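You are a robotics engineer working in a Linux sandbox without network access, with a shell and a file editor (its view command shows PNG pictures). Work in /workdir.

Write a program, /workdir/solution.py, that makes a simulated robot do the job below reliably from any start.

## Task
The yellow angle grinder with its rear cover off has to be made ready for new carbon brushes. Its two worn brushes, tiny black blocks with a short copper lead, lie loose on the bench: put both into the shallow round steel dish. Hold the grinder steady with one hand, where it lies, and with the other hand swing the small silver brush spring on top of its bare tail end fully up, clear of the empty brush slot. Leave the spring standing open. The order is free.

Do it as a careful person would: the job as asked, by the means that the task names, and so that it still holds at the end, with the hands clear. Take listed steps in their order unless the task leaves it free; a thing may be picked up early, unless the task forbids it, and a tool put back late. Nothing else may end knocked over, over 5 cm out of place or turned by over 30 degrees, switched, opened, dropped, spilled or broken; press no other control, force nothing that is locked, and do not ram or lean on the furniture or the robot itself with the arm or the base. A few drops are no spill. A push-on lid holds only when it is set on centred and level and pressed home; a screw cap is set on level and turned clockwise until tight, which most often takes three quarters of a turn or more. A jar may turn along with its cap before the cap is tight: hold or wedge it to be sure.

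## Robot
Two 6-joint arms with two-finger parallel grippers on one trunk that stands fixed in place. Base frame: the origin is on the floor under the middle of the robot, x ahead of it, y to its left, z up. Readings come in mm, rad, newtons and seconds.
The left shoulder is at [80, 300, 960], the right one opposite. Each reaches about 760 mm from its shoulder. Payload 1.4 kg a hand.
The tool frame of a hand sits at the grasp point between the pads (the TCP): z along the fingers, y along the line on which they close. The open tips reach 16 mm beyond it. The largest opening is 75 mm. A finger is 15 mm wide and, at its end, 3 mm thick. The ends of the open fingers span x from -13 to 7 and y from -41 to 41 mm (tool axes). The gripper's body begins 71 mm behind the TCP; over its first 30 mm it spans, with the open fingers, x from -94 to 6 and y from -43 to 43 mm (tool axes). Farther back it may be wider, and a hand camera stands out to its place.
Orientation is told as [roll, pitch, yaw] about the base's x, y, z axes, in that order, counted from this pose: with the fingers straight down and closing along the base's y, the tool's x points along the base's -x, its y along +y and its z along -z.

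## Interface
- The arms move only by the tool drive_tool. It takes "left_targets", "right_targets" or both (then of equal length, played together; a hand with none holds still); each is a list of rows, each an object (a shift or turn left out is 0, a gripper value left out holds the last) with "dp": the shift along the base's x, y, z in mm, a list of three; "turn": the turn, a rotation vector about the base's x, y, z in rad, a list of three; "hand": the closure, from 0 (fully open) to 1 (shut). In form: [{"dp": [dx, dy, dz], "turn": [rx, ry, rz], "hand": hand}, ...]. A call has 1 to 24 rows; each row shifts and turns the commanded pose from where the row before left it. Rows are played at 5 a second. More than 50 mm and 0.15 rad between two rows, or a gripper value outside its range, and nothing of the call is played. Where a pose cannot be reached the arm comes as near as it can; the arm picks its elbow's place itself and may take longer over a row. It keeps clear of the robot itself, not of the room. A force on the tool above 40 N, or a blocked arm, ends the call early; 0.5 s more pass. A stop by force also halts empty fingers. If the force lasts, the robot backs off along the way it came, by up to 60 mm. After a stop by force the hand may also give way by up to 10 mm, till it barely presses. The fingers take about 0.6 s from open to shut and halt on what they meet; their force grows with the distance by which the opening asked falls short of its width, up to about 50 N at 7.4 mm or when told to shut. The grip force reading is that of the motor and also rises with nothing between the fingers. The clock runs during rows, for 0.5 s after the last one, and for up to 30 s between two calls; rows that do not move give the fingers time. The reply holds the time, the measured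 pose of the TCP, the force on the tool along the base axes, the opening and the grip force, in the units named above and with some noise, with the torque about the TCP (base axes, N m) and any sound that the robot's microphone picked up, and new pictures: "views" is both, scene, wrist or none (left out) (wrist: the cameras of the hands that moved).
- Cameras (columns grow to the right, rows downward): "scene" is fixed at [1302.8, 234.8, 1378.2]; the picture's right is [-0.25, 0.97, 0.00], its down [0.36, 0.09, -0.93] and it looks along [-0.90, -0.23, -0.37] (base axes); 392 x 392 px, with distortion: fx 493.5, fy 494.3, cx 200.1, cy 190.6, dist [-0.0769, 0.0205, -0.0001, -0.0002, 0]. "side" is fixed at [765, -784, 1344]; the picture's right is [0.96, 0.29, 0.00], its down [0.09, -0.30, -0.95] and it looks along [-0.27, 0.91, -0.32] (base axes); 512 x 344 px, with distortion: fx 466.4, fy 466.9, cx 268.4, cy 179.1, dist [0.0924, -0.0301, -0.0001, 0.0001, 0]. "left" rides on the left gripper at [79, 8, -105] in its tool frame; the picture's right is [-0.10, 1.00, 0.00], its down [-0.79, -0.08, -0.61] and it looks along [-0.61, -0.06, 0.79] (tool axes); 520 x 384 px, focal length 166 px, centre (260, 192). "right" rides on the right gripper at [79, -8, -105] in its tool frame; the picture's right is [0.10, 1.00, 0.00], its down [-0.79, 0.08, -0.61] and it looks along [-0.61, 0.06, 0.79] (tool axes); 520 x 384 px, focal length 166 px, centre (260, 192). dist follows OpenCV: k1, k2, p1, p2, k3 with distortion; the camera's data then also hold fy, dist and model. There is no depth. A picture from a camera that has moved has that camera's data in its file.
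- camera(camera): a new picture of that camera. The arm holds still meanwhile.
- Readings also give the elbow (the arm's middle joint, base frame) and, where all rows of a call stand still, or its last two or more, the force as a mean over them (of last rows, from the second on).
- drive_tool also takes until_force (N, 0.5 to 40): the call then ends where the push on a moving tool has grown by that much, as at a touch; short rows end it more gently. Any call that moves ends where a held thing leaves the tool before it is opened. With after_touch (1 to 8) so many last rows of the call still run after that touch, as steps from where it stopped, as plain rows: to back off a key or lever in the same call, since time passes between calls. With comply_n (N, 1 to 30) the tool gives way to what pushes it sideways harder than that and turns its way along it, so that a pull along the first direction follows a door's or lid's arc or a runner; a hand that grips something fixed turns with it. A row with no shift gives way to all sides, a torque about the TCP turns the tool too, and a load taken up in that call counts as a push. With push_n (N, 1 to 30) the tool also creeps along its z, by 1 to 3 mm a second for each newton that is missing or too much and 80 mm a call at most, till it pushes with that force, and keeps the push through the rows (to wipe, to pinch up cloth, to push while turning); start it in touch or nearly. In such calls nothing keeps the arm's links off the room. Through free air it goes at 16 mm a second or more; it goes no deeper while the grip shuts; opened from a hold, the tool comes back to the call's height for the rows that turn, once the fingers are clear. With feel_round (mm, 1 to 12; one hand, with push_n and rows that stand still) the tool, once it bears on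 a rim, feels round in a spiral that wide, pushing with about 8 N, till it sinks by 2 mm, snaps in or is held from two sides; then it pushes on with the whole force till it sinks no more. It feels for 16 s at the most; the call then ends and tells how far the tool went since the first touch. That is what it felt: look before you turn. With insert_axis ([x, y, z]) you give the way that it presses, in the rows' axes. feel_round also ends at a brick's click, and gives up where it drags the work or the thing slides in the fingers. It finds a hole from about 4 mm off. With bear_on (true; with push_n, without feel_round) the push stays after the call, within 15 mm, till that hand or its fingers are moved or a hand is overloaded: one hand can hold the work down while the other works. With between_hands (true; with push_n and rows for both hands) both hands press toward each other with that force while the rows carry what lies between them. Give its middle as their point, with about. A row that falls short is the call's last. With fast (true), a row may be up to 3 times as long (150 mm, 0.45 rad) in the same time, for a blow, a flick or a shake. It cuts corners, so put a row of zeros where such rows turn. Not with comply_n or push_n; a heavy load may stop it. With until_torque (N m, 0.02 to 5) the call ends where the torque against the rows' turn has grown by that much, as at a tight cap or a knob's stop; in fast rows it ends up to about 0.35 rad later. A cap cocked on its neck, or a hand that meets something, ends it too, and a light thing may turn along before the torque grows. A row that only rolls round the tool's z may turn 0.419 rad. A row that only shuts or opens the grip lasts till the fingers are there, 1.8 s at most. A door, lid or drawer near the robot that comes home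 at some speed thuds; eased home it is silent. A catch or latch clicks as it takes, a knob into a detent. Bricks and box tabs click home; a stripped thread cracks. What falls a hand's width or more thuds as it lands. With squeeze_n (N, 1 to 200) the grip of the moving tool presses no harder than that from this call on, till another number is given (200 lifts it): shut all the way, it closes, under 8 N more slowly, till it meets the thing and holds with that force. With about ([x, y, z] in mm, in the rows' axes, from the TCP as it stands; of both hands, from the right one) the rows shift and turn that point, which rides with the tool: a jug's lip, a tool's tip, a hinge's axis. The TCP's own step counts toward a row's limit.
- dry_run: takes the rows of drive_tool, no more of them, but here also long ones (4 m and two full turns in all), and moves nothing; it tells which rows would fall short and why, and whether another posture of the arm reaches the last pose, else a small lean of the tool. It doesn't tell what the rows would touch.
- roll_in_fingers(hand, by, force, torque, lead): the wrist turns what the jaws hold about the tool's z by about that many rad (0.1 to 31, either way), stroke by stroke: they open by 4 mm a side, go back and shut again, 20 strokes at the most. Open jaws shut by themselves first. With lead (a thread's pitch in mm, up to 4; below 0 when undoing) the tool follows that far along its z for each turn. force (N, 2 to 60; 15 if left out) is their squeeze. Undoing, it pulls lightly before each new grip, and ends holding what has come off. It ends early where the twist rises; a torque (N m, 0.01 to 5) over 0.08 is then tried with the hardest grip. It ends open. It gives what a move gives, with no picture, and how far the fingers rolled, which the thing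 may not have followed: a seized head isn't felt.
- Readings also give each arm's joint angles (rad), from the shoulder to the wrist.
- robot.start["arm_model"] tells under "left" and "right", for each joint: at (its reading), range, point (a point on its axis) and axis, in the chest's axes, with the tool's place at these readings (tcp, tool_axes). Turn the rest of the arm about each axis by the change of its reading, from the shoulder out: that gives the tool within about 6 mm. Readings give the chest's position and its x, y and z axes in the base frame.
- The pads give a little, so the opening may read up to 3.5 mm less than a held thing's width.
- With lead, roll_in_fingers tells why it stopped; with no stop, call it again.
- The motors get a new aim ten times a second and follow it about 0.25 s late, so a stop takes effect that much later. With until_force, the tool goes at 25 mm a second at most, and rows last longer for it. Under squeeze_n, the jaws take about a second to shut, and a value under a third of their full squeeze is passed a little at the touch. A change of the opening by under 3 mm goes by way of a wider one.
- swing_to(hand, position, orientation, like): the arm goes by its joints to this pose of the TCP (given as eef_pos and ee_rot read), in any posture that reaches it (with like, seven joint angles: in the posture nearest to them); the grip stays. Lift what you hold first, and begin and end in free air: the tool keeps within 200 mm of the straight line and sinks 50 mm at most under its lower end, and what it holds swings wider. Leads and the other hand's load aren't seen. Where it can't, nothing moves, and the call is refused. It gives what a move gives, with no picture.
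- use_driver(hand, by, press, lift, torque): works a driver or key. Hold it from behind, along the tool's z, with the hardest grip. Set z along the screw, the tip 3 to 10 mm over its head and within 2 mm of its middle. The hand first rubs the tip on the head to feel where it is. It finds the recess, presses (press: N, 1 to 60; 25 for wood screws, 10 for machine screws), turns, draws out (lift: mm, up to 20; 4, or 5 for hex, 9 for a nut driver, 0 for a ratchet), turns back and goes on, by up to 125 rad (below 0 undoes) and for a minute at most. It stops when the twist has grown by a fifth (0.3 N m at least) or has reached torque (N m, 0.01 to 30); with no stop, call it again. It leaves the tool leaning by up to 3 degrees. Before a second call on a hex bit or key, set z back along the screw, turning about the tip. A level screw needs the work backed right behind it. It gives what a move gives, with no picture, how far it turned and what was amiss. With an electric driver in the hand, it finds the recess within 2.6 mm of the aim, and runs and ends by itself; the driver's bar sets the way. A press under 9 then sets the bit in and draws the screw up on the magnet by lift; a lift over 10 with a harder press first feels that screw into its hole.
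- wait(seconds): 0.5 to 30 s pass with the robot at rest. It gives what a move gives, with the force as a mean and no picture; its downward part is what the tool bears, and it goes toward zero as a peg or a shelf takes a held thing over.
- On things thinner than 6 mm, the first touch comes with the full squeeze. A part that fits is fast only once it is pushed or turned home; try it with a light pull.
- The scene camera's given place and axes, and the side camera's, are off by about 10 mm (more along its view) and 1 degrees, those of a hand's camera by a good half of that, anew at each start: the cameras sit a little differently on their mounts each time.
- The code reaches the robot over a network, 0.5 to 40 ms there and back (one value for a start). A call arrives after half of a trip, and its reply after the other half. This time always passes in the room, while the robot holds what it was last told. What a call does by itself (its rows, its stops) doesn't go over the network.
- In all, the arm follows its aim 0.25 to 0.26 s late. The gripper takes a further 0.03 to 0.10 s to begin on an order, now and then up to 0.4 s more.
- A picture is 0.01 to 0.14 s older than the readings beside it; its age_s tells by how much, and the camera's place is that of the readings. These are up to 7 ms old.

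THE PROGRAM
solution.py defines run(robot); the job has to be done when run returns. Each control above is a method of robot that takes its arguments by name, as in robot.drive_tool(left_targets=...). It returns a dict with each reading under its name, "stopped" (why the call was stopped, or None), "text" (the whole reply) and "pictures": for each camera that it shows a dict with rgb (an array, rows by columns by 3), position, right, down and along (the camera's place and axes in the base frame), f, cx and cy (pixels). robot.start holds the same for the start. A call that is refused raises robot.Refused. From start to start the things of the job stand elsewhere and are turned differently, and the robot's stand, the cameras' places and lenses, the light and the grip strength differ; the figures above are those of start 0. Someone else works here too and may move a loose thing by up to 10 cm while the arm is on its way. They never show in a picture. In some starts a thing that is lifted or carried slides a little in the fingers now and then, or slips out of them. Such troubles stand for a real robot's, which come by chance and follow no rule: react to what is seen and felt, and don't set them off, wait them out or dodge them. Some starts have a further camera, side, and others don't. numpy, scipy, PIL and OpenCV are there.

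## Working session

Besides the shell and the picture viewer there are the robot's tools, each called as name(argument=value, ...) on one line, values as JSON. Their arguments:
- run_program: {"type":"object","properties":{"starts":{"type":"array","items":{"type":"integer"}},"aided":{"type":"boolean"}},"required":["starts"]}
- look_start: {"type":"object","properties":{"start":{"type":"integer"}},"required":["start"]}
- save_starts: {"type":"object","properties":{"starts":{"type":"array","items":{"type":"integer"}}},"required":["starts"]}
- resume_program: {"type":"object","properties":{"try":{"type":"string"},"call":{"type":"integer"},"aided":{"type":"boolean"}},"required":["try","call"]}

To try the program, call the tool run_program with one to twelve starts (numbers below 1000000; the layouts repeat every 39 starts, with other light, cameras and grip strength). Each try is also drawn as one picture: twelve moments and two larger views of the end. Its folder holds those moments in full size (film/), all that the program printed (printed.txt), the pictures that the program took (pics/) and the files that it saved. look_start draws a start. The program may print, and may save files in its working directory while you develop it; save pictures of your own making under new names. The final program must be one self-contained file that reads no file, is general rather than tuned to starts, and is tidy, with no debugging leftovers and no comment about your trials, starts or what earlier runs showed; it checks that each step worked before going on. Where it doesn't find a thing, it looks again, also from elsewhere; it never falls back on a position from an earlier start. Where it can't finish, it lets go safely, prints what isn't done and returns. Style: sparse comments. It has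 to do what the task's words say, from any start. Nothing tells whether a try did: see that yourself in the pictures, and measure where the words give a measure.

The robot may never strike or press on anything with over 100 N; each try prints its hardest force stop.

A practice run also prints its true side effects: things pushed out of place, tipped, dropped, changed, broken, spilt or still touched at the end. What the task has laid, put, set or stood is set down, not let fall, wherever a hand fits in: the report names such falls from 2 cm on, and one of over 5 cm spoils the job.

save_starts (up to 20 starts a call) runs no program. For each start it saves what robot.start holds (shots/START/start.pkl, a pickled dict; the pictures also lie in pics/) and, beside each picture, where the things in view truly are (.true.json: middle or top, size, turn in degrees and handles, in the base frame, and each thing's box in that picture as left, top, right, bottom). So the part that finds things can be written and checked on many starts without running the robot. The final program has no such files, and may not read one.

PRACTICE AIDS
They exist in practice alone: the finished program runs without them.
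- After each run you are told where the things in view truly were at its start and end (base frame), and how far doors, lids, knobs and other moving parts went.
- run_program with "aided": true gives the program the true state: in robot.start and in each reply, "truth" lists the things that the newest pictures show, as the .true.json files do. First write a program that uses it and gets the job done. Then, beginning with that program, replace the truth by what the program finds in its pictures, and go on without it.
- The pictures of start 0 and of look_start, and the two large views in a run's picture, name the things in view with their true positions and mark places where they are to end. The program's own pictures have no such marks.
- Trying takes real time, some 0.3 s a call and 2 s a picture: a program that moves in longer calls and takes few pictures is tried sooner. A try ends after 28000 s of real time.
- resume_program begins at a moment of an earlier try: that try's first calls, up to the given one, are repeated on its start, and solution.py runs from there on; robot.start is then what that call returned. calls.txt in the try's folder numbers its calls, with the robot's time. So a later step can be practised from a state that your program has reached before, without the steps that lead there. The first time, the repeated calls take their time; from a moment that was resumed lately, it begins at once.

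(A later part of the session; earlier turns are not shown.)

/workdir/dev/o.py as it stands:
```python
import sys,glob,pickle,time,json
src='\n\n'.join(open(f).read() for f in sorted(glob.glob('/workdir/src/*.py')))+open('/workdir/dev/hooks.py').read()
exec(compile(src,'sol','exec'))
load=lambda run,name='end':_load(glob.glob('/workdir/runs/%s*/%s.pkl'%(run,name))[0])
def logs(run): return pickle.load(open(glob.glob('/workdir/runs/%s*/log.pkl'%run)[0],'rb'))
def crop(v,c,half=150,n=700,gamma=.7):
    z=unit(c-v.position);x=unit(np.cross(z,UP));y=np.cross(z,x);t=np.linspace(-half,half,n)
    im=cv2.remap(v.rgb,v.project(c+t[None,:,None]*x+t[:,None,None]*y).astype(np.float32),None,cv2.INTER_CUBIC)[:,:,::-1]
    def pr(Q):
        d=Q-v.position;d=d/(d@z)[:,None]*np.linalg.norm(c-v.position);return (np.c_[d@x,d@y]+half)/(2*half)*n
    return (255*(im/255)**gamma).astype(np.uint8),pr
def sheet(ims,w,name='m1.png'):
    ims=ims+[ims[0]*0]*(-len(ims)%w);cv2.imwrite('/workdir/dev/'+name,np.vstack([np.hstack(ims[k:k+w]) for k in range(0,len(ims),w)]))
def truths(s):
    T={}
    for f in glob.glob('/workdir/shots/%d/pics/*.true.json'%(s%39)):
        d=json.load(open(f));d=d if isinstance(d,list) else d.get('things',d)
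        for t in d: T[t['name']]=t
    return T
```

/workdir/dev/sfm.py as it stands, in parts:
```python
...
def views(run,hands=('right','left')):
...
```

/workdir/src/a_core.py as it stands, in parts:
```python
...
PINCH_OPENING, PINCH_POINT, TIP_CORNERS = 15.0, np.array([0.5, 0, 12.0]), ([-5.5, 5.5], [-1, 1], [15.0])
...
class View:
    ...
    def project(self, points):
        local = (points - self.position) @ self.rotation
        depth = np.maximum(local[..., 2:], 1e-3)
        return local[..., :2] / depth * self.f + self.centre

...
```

run_program(starts=[52], aided=true)

```text
start 52: the program ran to its end; ended at 763 s after 464 calls; force stops 0; side effects: none; picture: runs/030_start52/film.png
truly, at the start (base frame, mm): worn carbon brush middle [709.0, -41.0, 927.0], turned 149.0 degrees; steel parts dish middle [715.0, 80.0, 941.0], turned -90.0 degrees; used carbon brush middle [700.0, -76.0, 927.0], turned -90.0 degrees; angle grinder middle [581.0, 182.0, 959.0], turned 0.0 degrees; guard clamp lever middle [559.0, 321.0, 955.0], turned to -0.0 degrees (shut 0.0, open 70.0); worn grinding disc middle [580.0, 298.0, 938.0], turned -90.0 degrees; disc guard middle [590.0, 269.0, 940.0], turned to -0.0 degrees (shut -40.0, open 40.0); rear cover middle [580.0, -241.0, 950.0], turned 1.0 degrees; spindle lock button middle [570.0, 257.0, 1002.0], slid to -0.0 (shut 0.0, open 4.0); solder spool middle [559.0, 442.0, 938.0], turned -90.0 degrees; grinder switch middle [615.0, 171.0, 963.0], slid to -0.0 (shut 0.0, open 12.0); cross-head screwdriver middle [569.0, -63.0, 928.0], turned -66.0 degrees; grinder cord middle [679.0, -331.0, 929.0]; tape lock slider middle [649.0, 434.0, 937.0], slid to 0.0 (shut 0.0, open 6.0);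 tape hook middle [653.0, 448.0, 937.0], slid to -0.0 (shut 0.0, open 48.0); tape measure middle [685.0, 431.0, 937.0], turned -87.0 degrees
truly, at the end (base frame, mm): worn carbon brush middle [797.0, -63.0, 923.0], turned 164.0 degrees; steel parts dish middle [715.0, 80.0, 941.0], turned -90.0 degrees; used carbon brush middle [771.0, -48.0, 923.0], turned 54.0 degrees; angle grinder middle [581.0, 182.0, 959.0], turned 0.0 degrees; spindle lock button middle [570.0, 257.0, 1002.0], slid to -0.0 (shut 0.0, open 4.0); guard clamp lever middle [559.0, 321.0, 955.0], turned to -0.0 degrees (shut 0.0, open 70.0); worn grinding disc middle [580.0, 298.0, 938.0], turned -90.0 degrees; disc guard middle [590.0, 268.0, 940.0], turned to -0.0 degrees (shut -40.0, open 40.0); rear cover middle [581.0, -240.0, 950.0], turned 3.0 degrees; solder spool middle [559.0, 442.0, 938.0], turned -90.0 degrees; grinder switch middle [615.0, 171.0, 963.0], slid to -0.0 (shut 0.0, open 12.0); tape lock slider middle [649.0, 434.0, 937.0], slid to 0.0 (shut 0.0, open 6.0); cross-head screwdriver middle [569.0, -62.0, 928.0], turned -67.0 degrees; grinder cord middle [680.0, -330.0, 928.0]; tape hook middle [653.0, 448.0, 937.0], slid to -0.0 (shut 0.0, open 48.0); tape measure middle [685.0, 431.0, 937.0], turned -87.0 degrees
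truly, parts that move: guard clamp lever turns from 0 (shut) to 70 (open) degrees: -0 at the start, -0 to -0 on the way, -0 at the end; disc guard turns from -40 (shut) to 40 (open) degrees: -0 at the start, -0 to -0 on the way, -0 at the end; spindle lock button slides from 0 (shut) to 4 (open) mm: -0 at the start, -0 to -0 on the way, -0 at the end; grinder switch slides from 0 (shut) to 12 (open) mm: -0 at the start, -0 to -0 on the way, -0 at the end; tape lock slider slides from 0 (shut) to 6 (open) mm: 0 at the start, 0 to 0 on the way, 0 at the end; tape hook slides from 0 (shut) to 48 (open) mm: -0 at the start, -0 to -0 on the way, -0 at the end; brush box flap turns from 0 (shut) to 130 (open) degrees: -0 at the start, -0 to -0 on the way, -0 at the end; upper brush spring turns from 0 (shut) to 80 (open) degrees: 0 at the start, 0 to 80 on the way, 80 at the end


lead 1.00 [733. -36. 921.] False right 3 dish [ 6.  6. -4.] 0.24 [0.60 thick 2.8 copper 0.16] close 0.60 [1.  1.2 2.9]
pinch cost 7.22 lean 1.06 tilt -0.66 enter 0.1 close 4.0 bend 0.49 gap 10.1 [6.6 5.  2.5]
sight [ 0. -2.  0.] 0.41 [-0.8 -1.  -0.5] shut 0.0 lifted 15.0

lead 1.00 [734. -35. 921.] False right 3 dish [ 4.  2. -2.] 0.40 [0.59 thick 3.8 copper 0.20] close 0.59 [ 7.7 -2.6  2.6]
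pinch cost 8.20 lean 1.12 tilt -0.75 enter 1.9 close 9.0 bend 0.65 gap 9.9 [6.8 6.1 2.1]
sight [-2.4 -1.6  0. ] 0.48 [0.4 0.1 0.7] shut 0.3 lifted 15.6

lead 1.00 [742. -37. 921.] False right 3 dish [ 6.  4. -4.] 0.41 [0.50 thick 3.8 copper 0.12] close 0.50 [ 3.3 -0.1  2.4]
pinch cost 8.72 lean 1.15 tilt -0.74 enter 0.0 close 0.0 bend 0.72 gap 3.1 [7.1 6.  2.1]
sight [-3.2 -0.8  0. ] 0.19 
lead 1.00 [745. -37. 921.] False right 3 dish [ 6.  4. -2.] 0.34 [0.56 thick 3.8 copper 0.16] close 0.56 [-0.8  0.5  2.5]
pinch cost 8.02 lean 1.10 tilt -0.72 enter 0.6 close 3.1 bend 0.57 gap 9.5 [7.1 5.6 2.4]
sight [-2.  -2.4  0. ] 0.29 [-1.1 -2.1  1. ] shut 0.0 lifted 15.2

lead 1.00 [744. -37. 921.] False right 3 dish [ 4.  2. -2.] 0.55 [0.48 thick 3.8 copper 0.15] close 0.48 [ 0.7 -0.7  2.6]
pinch cost 8.14 lean 1.09 tilt -0.70 enter 0.0 close 0.0 bend 0.53 gap 9.4 [6.5 5.2 3.4]
sight [-2.8 -2.   0. ] 0.36 [ 0.9 -1.8 -0.1] shut 0.0 lifted 15.2

lead 1.00 [745. -37. 921.] False right 3 dish [ 4.  4. -2.] 0.35 [0.58 thick 4.1 copper 0.20] close 0.58 [0.1 0.6 2.4]
pinch cost 8.65 lean 1.11 tilt -0.71 enter 1.1 close 2.1 bend 0.50 gap 6.6 [7. 6. 2.]
sight [-3.2 -2.8  0. ] 0.42 [ 0.4 -2.1  1.1] shut 0.1 lifted 15.2

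lead 1.00 [745. -37. 921.] False right 3 dish [ 4.  2. -2.] 0.41 [0.52 thick 3.8 copper 0.23] close 0.52 [24.8  1.8  2.5]
pinch cost 10.82 lean 1.20 tilt -0.87 enter 9.0 close 23.5 bend 0.55 gap 10.0 [5.3 7.6 2.4]
sight [-0.4 -2.8  0. ] 0.37 [ 1.7 -2.3  0.2] shut 0.0 lifted 15.0
Not done: the brushes are not both in the dish (a brush cannot be picked up).
<stow_brushes call 318>
watch [-2.1  1.5 -3.7  0. ] 0.88 6 0.46
body [ 2.8  3.3  0.8 -0. ] 0.56
above 0.20 hold [-2.4  0.6 -1.1] [-2.6  0.5  0.1] 56.8 18.5
<held call 345>
push 0.20 0.80 1.0 49.0 sight [-0.  -1.2  0.   0. ] 0.90 level 2.8 end 7.6,-8.1,4.1 after 26
watch [-1.9  1.7  1.3  0. ] 0.93 51 0.19
push 0.20 0.80 1.0 49.0 sight [-0.7  0.2  0.   0. ] 0.90 level 1.6 end 8.7,-7.5,4.5 after 29
watch [ 0.6 -0.2  0.5  0. ] 0.93 79 0.63
watch [ 0.4  0.  -0.5  0. ] 0.94 78 0.68
<open_spring call 460>
<withdraw call 464>
```

```bash
cd /workdir/dev; cat > t62.py <<'E'
from o import *
L,C=logs(sys.argv[1]);last={}
for i,r in enumerate(L):
    for t in r.get('truth',[]):
        c=np.r_[t['centre'],t.get('yaw',0)];n=t['name']
        if n in last and np.abs(c-last[n][1]).max()>=1 and any(w in n for w in sys.argv[2:]): print(n[:10],last[n][0],'->',i,c-last[n][1],end=' | ')
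        last[n]=i,c
E
python t62.py 030 cover screwdriver plug dish; python t61.py 030
```

```text
cross-head 66 -> 67 [ 0.  1.  0. -1.] | rear cover 66 -> 67 [0. 1. 0. 1.] | rear cover 342 -> 462 [1. 0. 0. 1.] | 030_start52 [(27, 97, -3, 0.7, 21), (27, 98, -3, 0.0, 22), (27, 100, -3, 0.0, 22)]
```

```bash
cd /workdir/dev; head -22 ../runs/030_start52/printed.txt | cut -c1-220; python t62.py 030 brush | cut -c1-1500; python - <<'E'
from o import *
L,C=logs('030')
for i in range(64,70): print(i,C[i][0],L[i].get('time_s'),L[i].get('right_eef_pos'),L[i].get('right_force'),L[i]['stopped'])
E
```

```text
map 921.2388512262878 [714.   82.  962.2] 0.6064268368296521 [591.6 120.9 976.3   0. ] 0.47648442069333685
<map_room call 42>

lead 0.46 [702. -81. 934.] False right 3 dish [ 4.  0. -2.] 0.40 [0.56 thick 3.8 copper 0.28] close 0.56 [-0.1  1.9 -1.7]
pinch cost 0.70 lean 0.89 tilt 0.66 enter 0.1 close 8.6 bend 0.67 gap 18.1 [ 0.5 -0.2 -0.6]
sight [3.6 0.4 0. ] 0.39 [-1.9 -0.6 -1.2] shut 0.0 lifted 14.8

lead 1.00 [702. -79. 921.] False right 3 dish [-8. -4.  2.] 0.27 [0.05 thick 0.0 copper 0.02] close 0.00 [-7.   1.5  2. ]

lead 0.40 [706. -38. 935.] False right 3 dish [ 4.  2. -2.] 0.49 [0.48 thick 3.5 copper 0.21] close 0.48 [ 1.9  3.  -3. ]
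pinch cost 0.89 lean 1.00 tilt -0.61 enter 0.1 close 6.8 bend 0.67 gap 14.7 [ 2.1  0.  -1.9]
sight [3.2 5.2 0. ] 0.53 [ 0.3 -1.8 -1.3] shut 0.0 lifted 14.7

lead 1.00 [708. -34. 921.] False right 3 dish [ 4.  0. -2.] 0.39 [0.23 thick 3.5 copper 0.11] [0.33 thick 3.1 copper 0.22] close 0.33 [24.7 -1.2  3.3]
pinch cost 6.79 lean 1.06 tilt -0.63 enter 0.0 close 1.7 bend 0.56 gap 8.0 [5.6 4.2 3.4]
sight [-0.8 -3.2  0. ] 0.35 [ 0.7 -1.3  0.2] shut 0.2 lifted 15.0

lead 1.00 [733. -36. 921.] False right 3 dish [ 6.  6. -4.] 0.24 [0.60 thick 2.8 copper 0.16] close 0.60 [1.  1.2 2.9]
pinch cost 7.22 lean 1.06 tilt -0.66 enter 0.1 close 4.0 bend 0.49 gap 10.1 [6.6 5.  2.5]
sight [ 0. -2.  0.] 0.41 [-0.8 -1.  -0.5] shut 0.0 lifted 15.0

lead 1.00 [734. -35. 921.] False right 3 dish [ 4.  2. -2.] 0.40 [0.59 thick 3.8 copper 0.20] close 0.59 [ 7.7 -2.6  2.6]
used carbo 66 -> 67 [ 35.  30.  -4. 265.] | worn carbo 105 -> 106 [ 88. -22.  -4.  15.] | used carbo 165 -> 166 [ 1.  0.  0. -1.] | used carbo 166 -> 167 [ 0.  0.  0. -1.] | used carbo 167 -> 168 [  3.  -4.   2. -79.] | used carbo 193 -> 194 [ 0.  0.  0. -1.] | used carbo 194 -> 195 [ 2.  0.  0. -7.] | used carbo 234 -> 235 [ 0.  0.  0. -1.] | used carbo 282 -> 283 [ 1.  0.  0. -1.] | used carbo 285 -> 286 [ 28.   2.  -2. -29.] | used carbo 312 -> 313 [ 0.  0.  0. -1.] | used carbo 314 -> 315 [0. 0. 1. 0.] | used carbo 315 -> 316 [ 0.  0. -1.  0.] | used carbo 316 -> 317 [1. 0. 0. 0.] | upper brus 343 -> 344 [-1.  0.  0.  0.] | upper brus 344 -> 345 [1. 0. 0. 0.] | upper brus 357 -> 358 [ 1.  0. -1.  0.] | upper brus 358 -> 359 [1. 0. 0. 0.] | upper brus 359 -> 360 [ 1. -1.  0.  0.] | upper brus 360 -> 361 [1. 0. 0. 0.] | upper brus 362 -> 363 [1. 0. 0. 0.] | upper brus 364 -> 365 [0. 1. 0. 0.] | upper brus 373 -> 374 [1. 0. 0.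 0.] | upper brus 425 -> 426 [1. 0. 0. 0.] | upper brus 428 -> 429 [2. 2. 1. 0.] | upper brus 444 -> 445 [-1.  0.  0.  0.] | upper brus 445 -> 446 [1. 0. 0. 0.] | 
64 drive_tool 119.7 [697.3, -86.3, 937.7] [2.4, 0.0, 1.1] None
65 drive_tool 120.6 [697.4, -86.2, 937.8] [-3.9, -0.7, -0.3] None
66 drive_tool 121.6 [697.4, -86.0, 937.9] [0.2, -1.3, -0.1] None
67 drive_tool 123.9 [695.7, -84.1, 937.1] [-0.9, -0.1, 0.9] None
68 drive_tool 125.4 [696.0, -83.6, 937.6] [-4.0, -1.8, -1.2] None
69 drive_tool 127.9 [682.1, -90.2, 968.0] [3.8, 1.7, -0.1] None
```

```bash
cd /workdir; cat > solution.py <<'E'
import numpy as np,cv2,pickle
def run(robot):
    ims=[]
    def shot(tag):
        r=robot.camera(camera='right');p=r['pictures']['right']
        ims.append(cv2.resize(p['rgb'][165:245,235:315,::-1],None,fx=5,fy=5,interpolation=cv2.INTER_CUBIC))
        print(tag,r.get('time_s'),r.get('right_gripper_width'),[(t['centre'],t['yaw'],t['tilt']) for t in r['truth'] if 'carbon brush' in t['name'] and 'box' not in t['name']])
    shot('start')
    for a,b in((15,10),(10,6),(6,2)):
        r=robot.drive_tool(right_targets=[{'dp':[0,0,0],'hand':float(1-w/75)} for w in np.linspace(a,b,5)[1:]],squeeze_n=200)
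        print(r['time_s'],r['right_gripper_width'],r['right_finger_force'],r['right_eef_pos'],r['right_force']);shot(b)
    r=robot.drive_tool(right_targets=[{'dp':[-3,0,8]}]*3);print(r['right_gripper_width'],r['right_finger_force']);shot('up')
    cv2.imwrite('strip.png',np.hstack(ims))
E
python - <<'E'
import sys;sys.path.insert(0,'/workdir/dev')
from o import *
g=load('030')[0];v=g.survey.views[21];print(v.project(v.tool_position+v.tool_rotation@PINCH_POINT))
E
```

```text
[252.9 172.8]
```

```bash
cd /workdir; sed -i 's/\[165:245,235:315,::-1\]/[140:210,218:288,::-1]/' solution.py; cp solution.py dev/x_close.py
```

```text
(no output)
```

resume_program(try="030_start52", call=66, aided=true)

```text
start 52: the program ran to its end; ended at 128 s after 9 calls; force stops 0; side effects: none; picture: runs/031_start52/film.png
truly, at the start (base frame, mm): worn carbon brush middle [709.0, -41.0, 927.0], turned 149.0 degrees; steel parts dish middle [715.0, 80.0, 941.0], turned -90.0 degrees; used carbon brush middle [700.0, -76.0, 927.0], turned -90.0 degrees; angle grinder middle [581.0, 182.0, 959.0], turned 0.0 degrees; guard clamp lever middle [559.0, 321.0, 955.0], turned to -0.0 degrees (shut 0.0, open 70.0); worn grinding disc middle [580.0, 298.0, 938.0], turned -90.0 degrees; disc guard middle [590.0, 269.0, 940.0], turned to -0.0 degrees (shut -40.0, open 40.0); rear cover middle [580.0, -241.0, 950.0], turned 1.0 degrees; spindle lock button middle [570.0, 257.0, 1002.0], slid to -0.0 (shut 0.0, open 4.0); solder spool middle [559.0, 442.0, 938.0], turned -90.0 degrees; grinder switch middle [615.0, 171.0, 963.0], slid to -0.0 (shut 0.0, open 12.0); cross-head screwdriver middle [569.0, -63.0, 928.0], turned -66.0 degrees; grinder cord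 middle [679.0, -331.0, 929.0]; tape lock slider middle [649.0, 434.0, 937.0], slid to 0.0 (shut 0.0, open 6.0); tape hook middle [653.0, 448.0, 937.0], slid to -0.0 (shut 0.0, open 48.0); tape measure middle [685.0, 431.0, 937.0], turned -87.0 degrees
truly, at the end (base frame, mm): worn carbon brush middle [709.0, -41.0, 927.0], turned 149.0 degrees; steel parts dish middle [715.0, 80.0, 941.0], turned -90.0 degrees; used carbon brush middle [714.0, -56.0, 926.0], turned -90.0 degrees; angle grinder middle [581.0, 182.0, 959.0], turned 0.0 degrees; solder offcut middle [626.0, -11.0, 921.0], turned -90.0 degrees; cross-head screwdriver middle [569.0, -63.0, 928.0], turned -66.0 degrees; grinder plug middle [790.0, -109.0, 933.0], turned -70.0 degrees; spindle lock button middle [570.0, 257.0, 1002.0], slid to -0.0 (shut 0.0, open 4.0); combination pliers handle middle [803.0, -216.0, 929.0], turned to 0.0 degrees (shut 0.0, open 32.0); rear cover middle [580.0, -241.0, 950.0], turned 1.0 degrees; guard clamp lever middle [559.0, 321.0, 955.0], turned to -0.0 degrees (shut 0.0, open 70.0); combination pliers middle [818.0, -243.0, 929.0], turned 178.0 degrees; worn grinding disc middle [580.0, 298.0, 938.0], turned -90.0 degrees; pin spanner middle [869.0, 57.0, 924.0], turned -84.0 degrees; disc guard middle [590.0, 269.0, 940.0], turned to -0.0 degrees (shut -40.0, open 40.0); grinder cord middle [679.0, -331.0, 929.0]
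truly, parts that move: guard clamp lever turns from 0 (shut) to 70 (open) degrees: -0 at the start, -0 to -0 on the way, -0 at the end; disc guard turns from -40 (shut) to 40 (open) degrees: -0 at the start, -0 to -0 on the way, -0 at the end; spindle lock button slides from 0 (shut) to 4 (open) mm: -0 at the start, -0 to -0 on the way, -0 at the end; grinder switch slides from 0 (shut) to 12 (open) mm: -0 at the start, -0 to -0 on the way, -0 at the end; tape lock slider slides from 0 (shut) to 6 (open) mm: 0 at the start, 0 to 0 on the way, 0 at the end; tape hook slides from 0 (shut) to 48 (open) mm: -0 at the start, -0 to -0 on the way, -0 at the end; brush box flap turns from 0 (shut) to 130 (open) degrees: -0 at the start, -0 to -0 on the way, -0 at the end; combination pliers handle turns from 0 (shut) to 32 (open) degrees: 0 at the start, 0 to 0 on the way, 0 at the end
start None None [([709.0, -41.0, 927.0], 149.0, 0), ([700.0, -76.0, 927.0], -90.0, 90)]
123.5 10.3 0.0 [695.9, -83.7, 938.8] [-1.0, 0.0, 1.0]
10 None None [([709.0, -41.0, 927.0], 149.0, 0), ([700.0, -75.0, 927.0], 91.0, 89)]
125.0 6.0 0.0 [695.8, -83.6, 938.8] [-0.6, -0.6, -0.3]
6 None None [([709.0, -41.0, 927.0], 149.0, 0), ([714.0, -56.0, 926.0], -90.0, 152)]
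126.5 2.1 0.0 [695.8, -83.6, 938.7] [-1.4, -0.8, 1.1]
2 None None [([709.0, -41.0, 927.0], 149.0, 0), ([714.0, -56.0, 926.0], -90.0, 152)]
2.1 0.0
up None None [([709.0, -41.0, 927.0], 149.0, 0), ([714.0, -56.0, 926.0], -90.0, 152)]
```

resume_program(try="030_start52", call=105, aided=true)

```text
start 52: the program ran to its end; ended at 200 s after 9 calls; force stops 0; side effects: none; picture: runs/032_start52/film.png
truly, at the start (base frame, mm): worn carbon brush middle [709.0, -41.0, 927.0], turned 149.0 degrees; steel parts dish middle [715.0, 80.0, 941.0], turned -90.0 degrees; used carbon brush middle [700.0, -76.0, 927.0], turned -90.0 degrees; angle grinder middle [581.0, 182.0, 959.0], turned 0.0 degrees; guard clamp lever middle [559.0, 321.0, 955.0], turned to -0.0 degrees (shut 0.0, open 70.0); worn grinding disc middle [580.0, 298.0, 938.0], turned -90.0 degrees; disc guard middle [590.0, 269.0, 940.0], turned to -0.0 degrees (shut -40.0, open 40.0); rear cover middle [580.0, -241.0, 950.0], turned 1.0 degrees; spindle lock button middle [570.0, 257.0, 1002.0], slid to -0.0 (shut 0.0, open 4.0); solder spool middle [559.0, 442.0, 938.0], turned -90.0 degrees; grinder switch middle [615.0, 171.0, 963.0], slid to -0.0 (shut 0.0, open 12.0); cross-head screwdriver middle [569.0, -63.0, 928.0], turned -66.0 degrees; grinder cord middle [679.0, -331.0, 929.0]; tape lock slider middle [649.0, 434.0, 937.0], slid to 0.0 (shut 0.0, open 6.0); tape hook middle [653.0, 448.0, 937.0], slid to -0.0 (shut 0.0, open 48.0); tape measure middle [685.0, 431.0, 937.0], turned -87.0 degrees
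truly, at the end (base frame, mm): worn carbon brush middle [734.0, -7.0, 923.0], turned 66.0 degrees; steel parts dish middle [715.0, 80.0, 941.0], turned -90.0 degrees; used carbon brush middle [735.0, -26.0, 923.0], turned -16.0 degrees; angle grinder middle [581.0, 182.0, 959.0], turned 0.0 degrees; grinder plug middle [790.0, -109.0, 933.0], turned -70.0 degrees; cross-head screwdriver middle [569.0, -63.0, 928.0], turned -66.0 degrees; spindle lock button middle [570.0, 257.0, 1002.0], slid to -0.0 (shut 0.0, open 4.0); pin spanner middle [869.0, 57.0, 924.0], turned -84.0 degrees; guard clamp lever middle [559.0, 321.0, 955.0], turned to -0.0 degrees (shut 0.0, open 70.0); combination pliers handle middle [803.0, -216.0, 929.0], turned to 0.0 degrees (shut 0.0, open 32.0); worn grinding disc middle [580.0, 298.0, 938.0], turned -90.0 degrees; grinder switch middle [615.0, 171.0, 963.0], slid to -0.0 (shut 0.0, open 12.0); rear cover middle [580.0, -241.0, 950.0], turned 1.0 degrees; disc guard middle [590.0, 269.0, 940.0], turned to -0.0 degrees (shut -40.0, open 40.0); combination pliers middle [818.0, -243.0, 929.0], turned 178.0 degrees; solder spool middle [559.0, 442.0, 938.0], turned -90.0 degrees
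truly, parts that move: guard clamp lever turns from 0 (shut) to 70 (open) degrees: -0 at the start, -0 to -0 on the way, -0 at the end; disc guard turns from -40 (shut) to 40 (open) degrees: -0 at the start, -0 to -0 on the way, -0 at the end; spindle lock button slides from 0 (shut) to 4 (open) mm: -0 at the start, -0 to -0 on the way, -0 at the end; grinder switch slides from 0 (shut) to 12 (open) mm: -0 at the start, -0 to -0 on the way, -0 at the end; tape lock slider slides from 0 (shut) to 6 (open) mm: 0 at the start, 0 to 0 on the way, 0 at the end; tape hook slides from 0 (shut) to 48 (open) mm: -0 at the start, -0 to -0 on the way, -0 at the end; combination pliers handle turns from 0 (shut) to 32 (open) degrees: 0 at the start, 0 to 0 on the way, 0 at the end; brush box flap turns from 0 (shut) to 130 (open) degrees: -0 at the start, -0 to -0 on the way, -0 at the end
start None None [([734.0, -7.0, 923.0], 66.0, 93), ([735.0, -26.0, 923.0], -16.0, 90)]
195.0 9.8 0.1 [709.2, -32.8, 943.8] [2.5, 0.6, 1.5]
10 None None [([734.0, -7.0, 923.0], 66.0, 93), ([735.0, -26.0, 923.0], -16.0, 90)]
196.5 7.3 0.0 [709.9, -32.8, 942.3] [4.1, 1.1, 2.3]
6 None None [([734.0, -7.0, 923.0], 66.0, 93), ([735.0, -26.0, 923.0], -16.0, 90)]
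198.9 1.9 0.0 [710.0, -33.1, 941.2] [8.7, 1.3, 2.2]
2 None None [([734.0, -7.0, 923.0], 66.0, 93), ([735.0, -26.0, 923.0], -16.0, 90)]
2.1 0.0
up None None [([734.0, -7.0, 923.0], 66.0, 93), ([735.0, -26.0, 923.0], -16.0, 90)]
```

```bash
cd /workdir; python -c "
import cv2,numpy as np,glob
cv2.imwrite('dev/m1.png',(255*(np.vstack([cv2.imread(f) for f in sorted(glob.glob('runs/03[12]*/strip.png'))])/255)**.7).astype('uint8'))"
```

```text
(no output)
```

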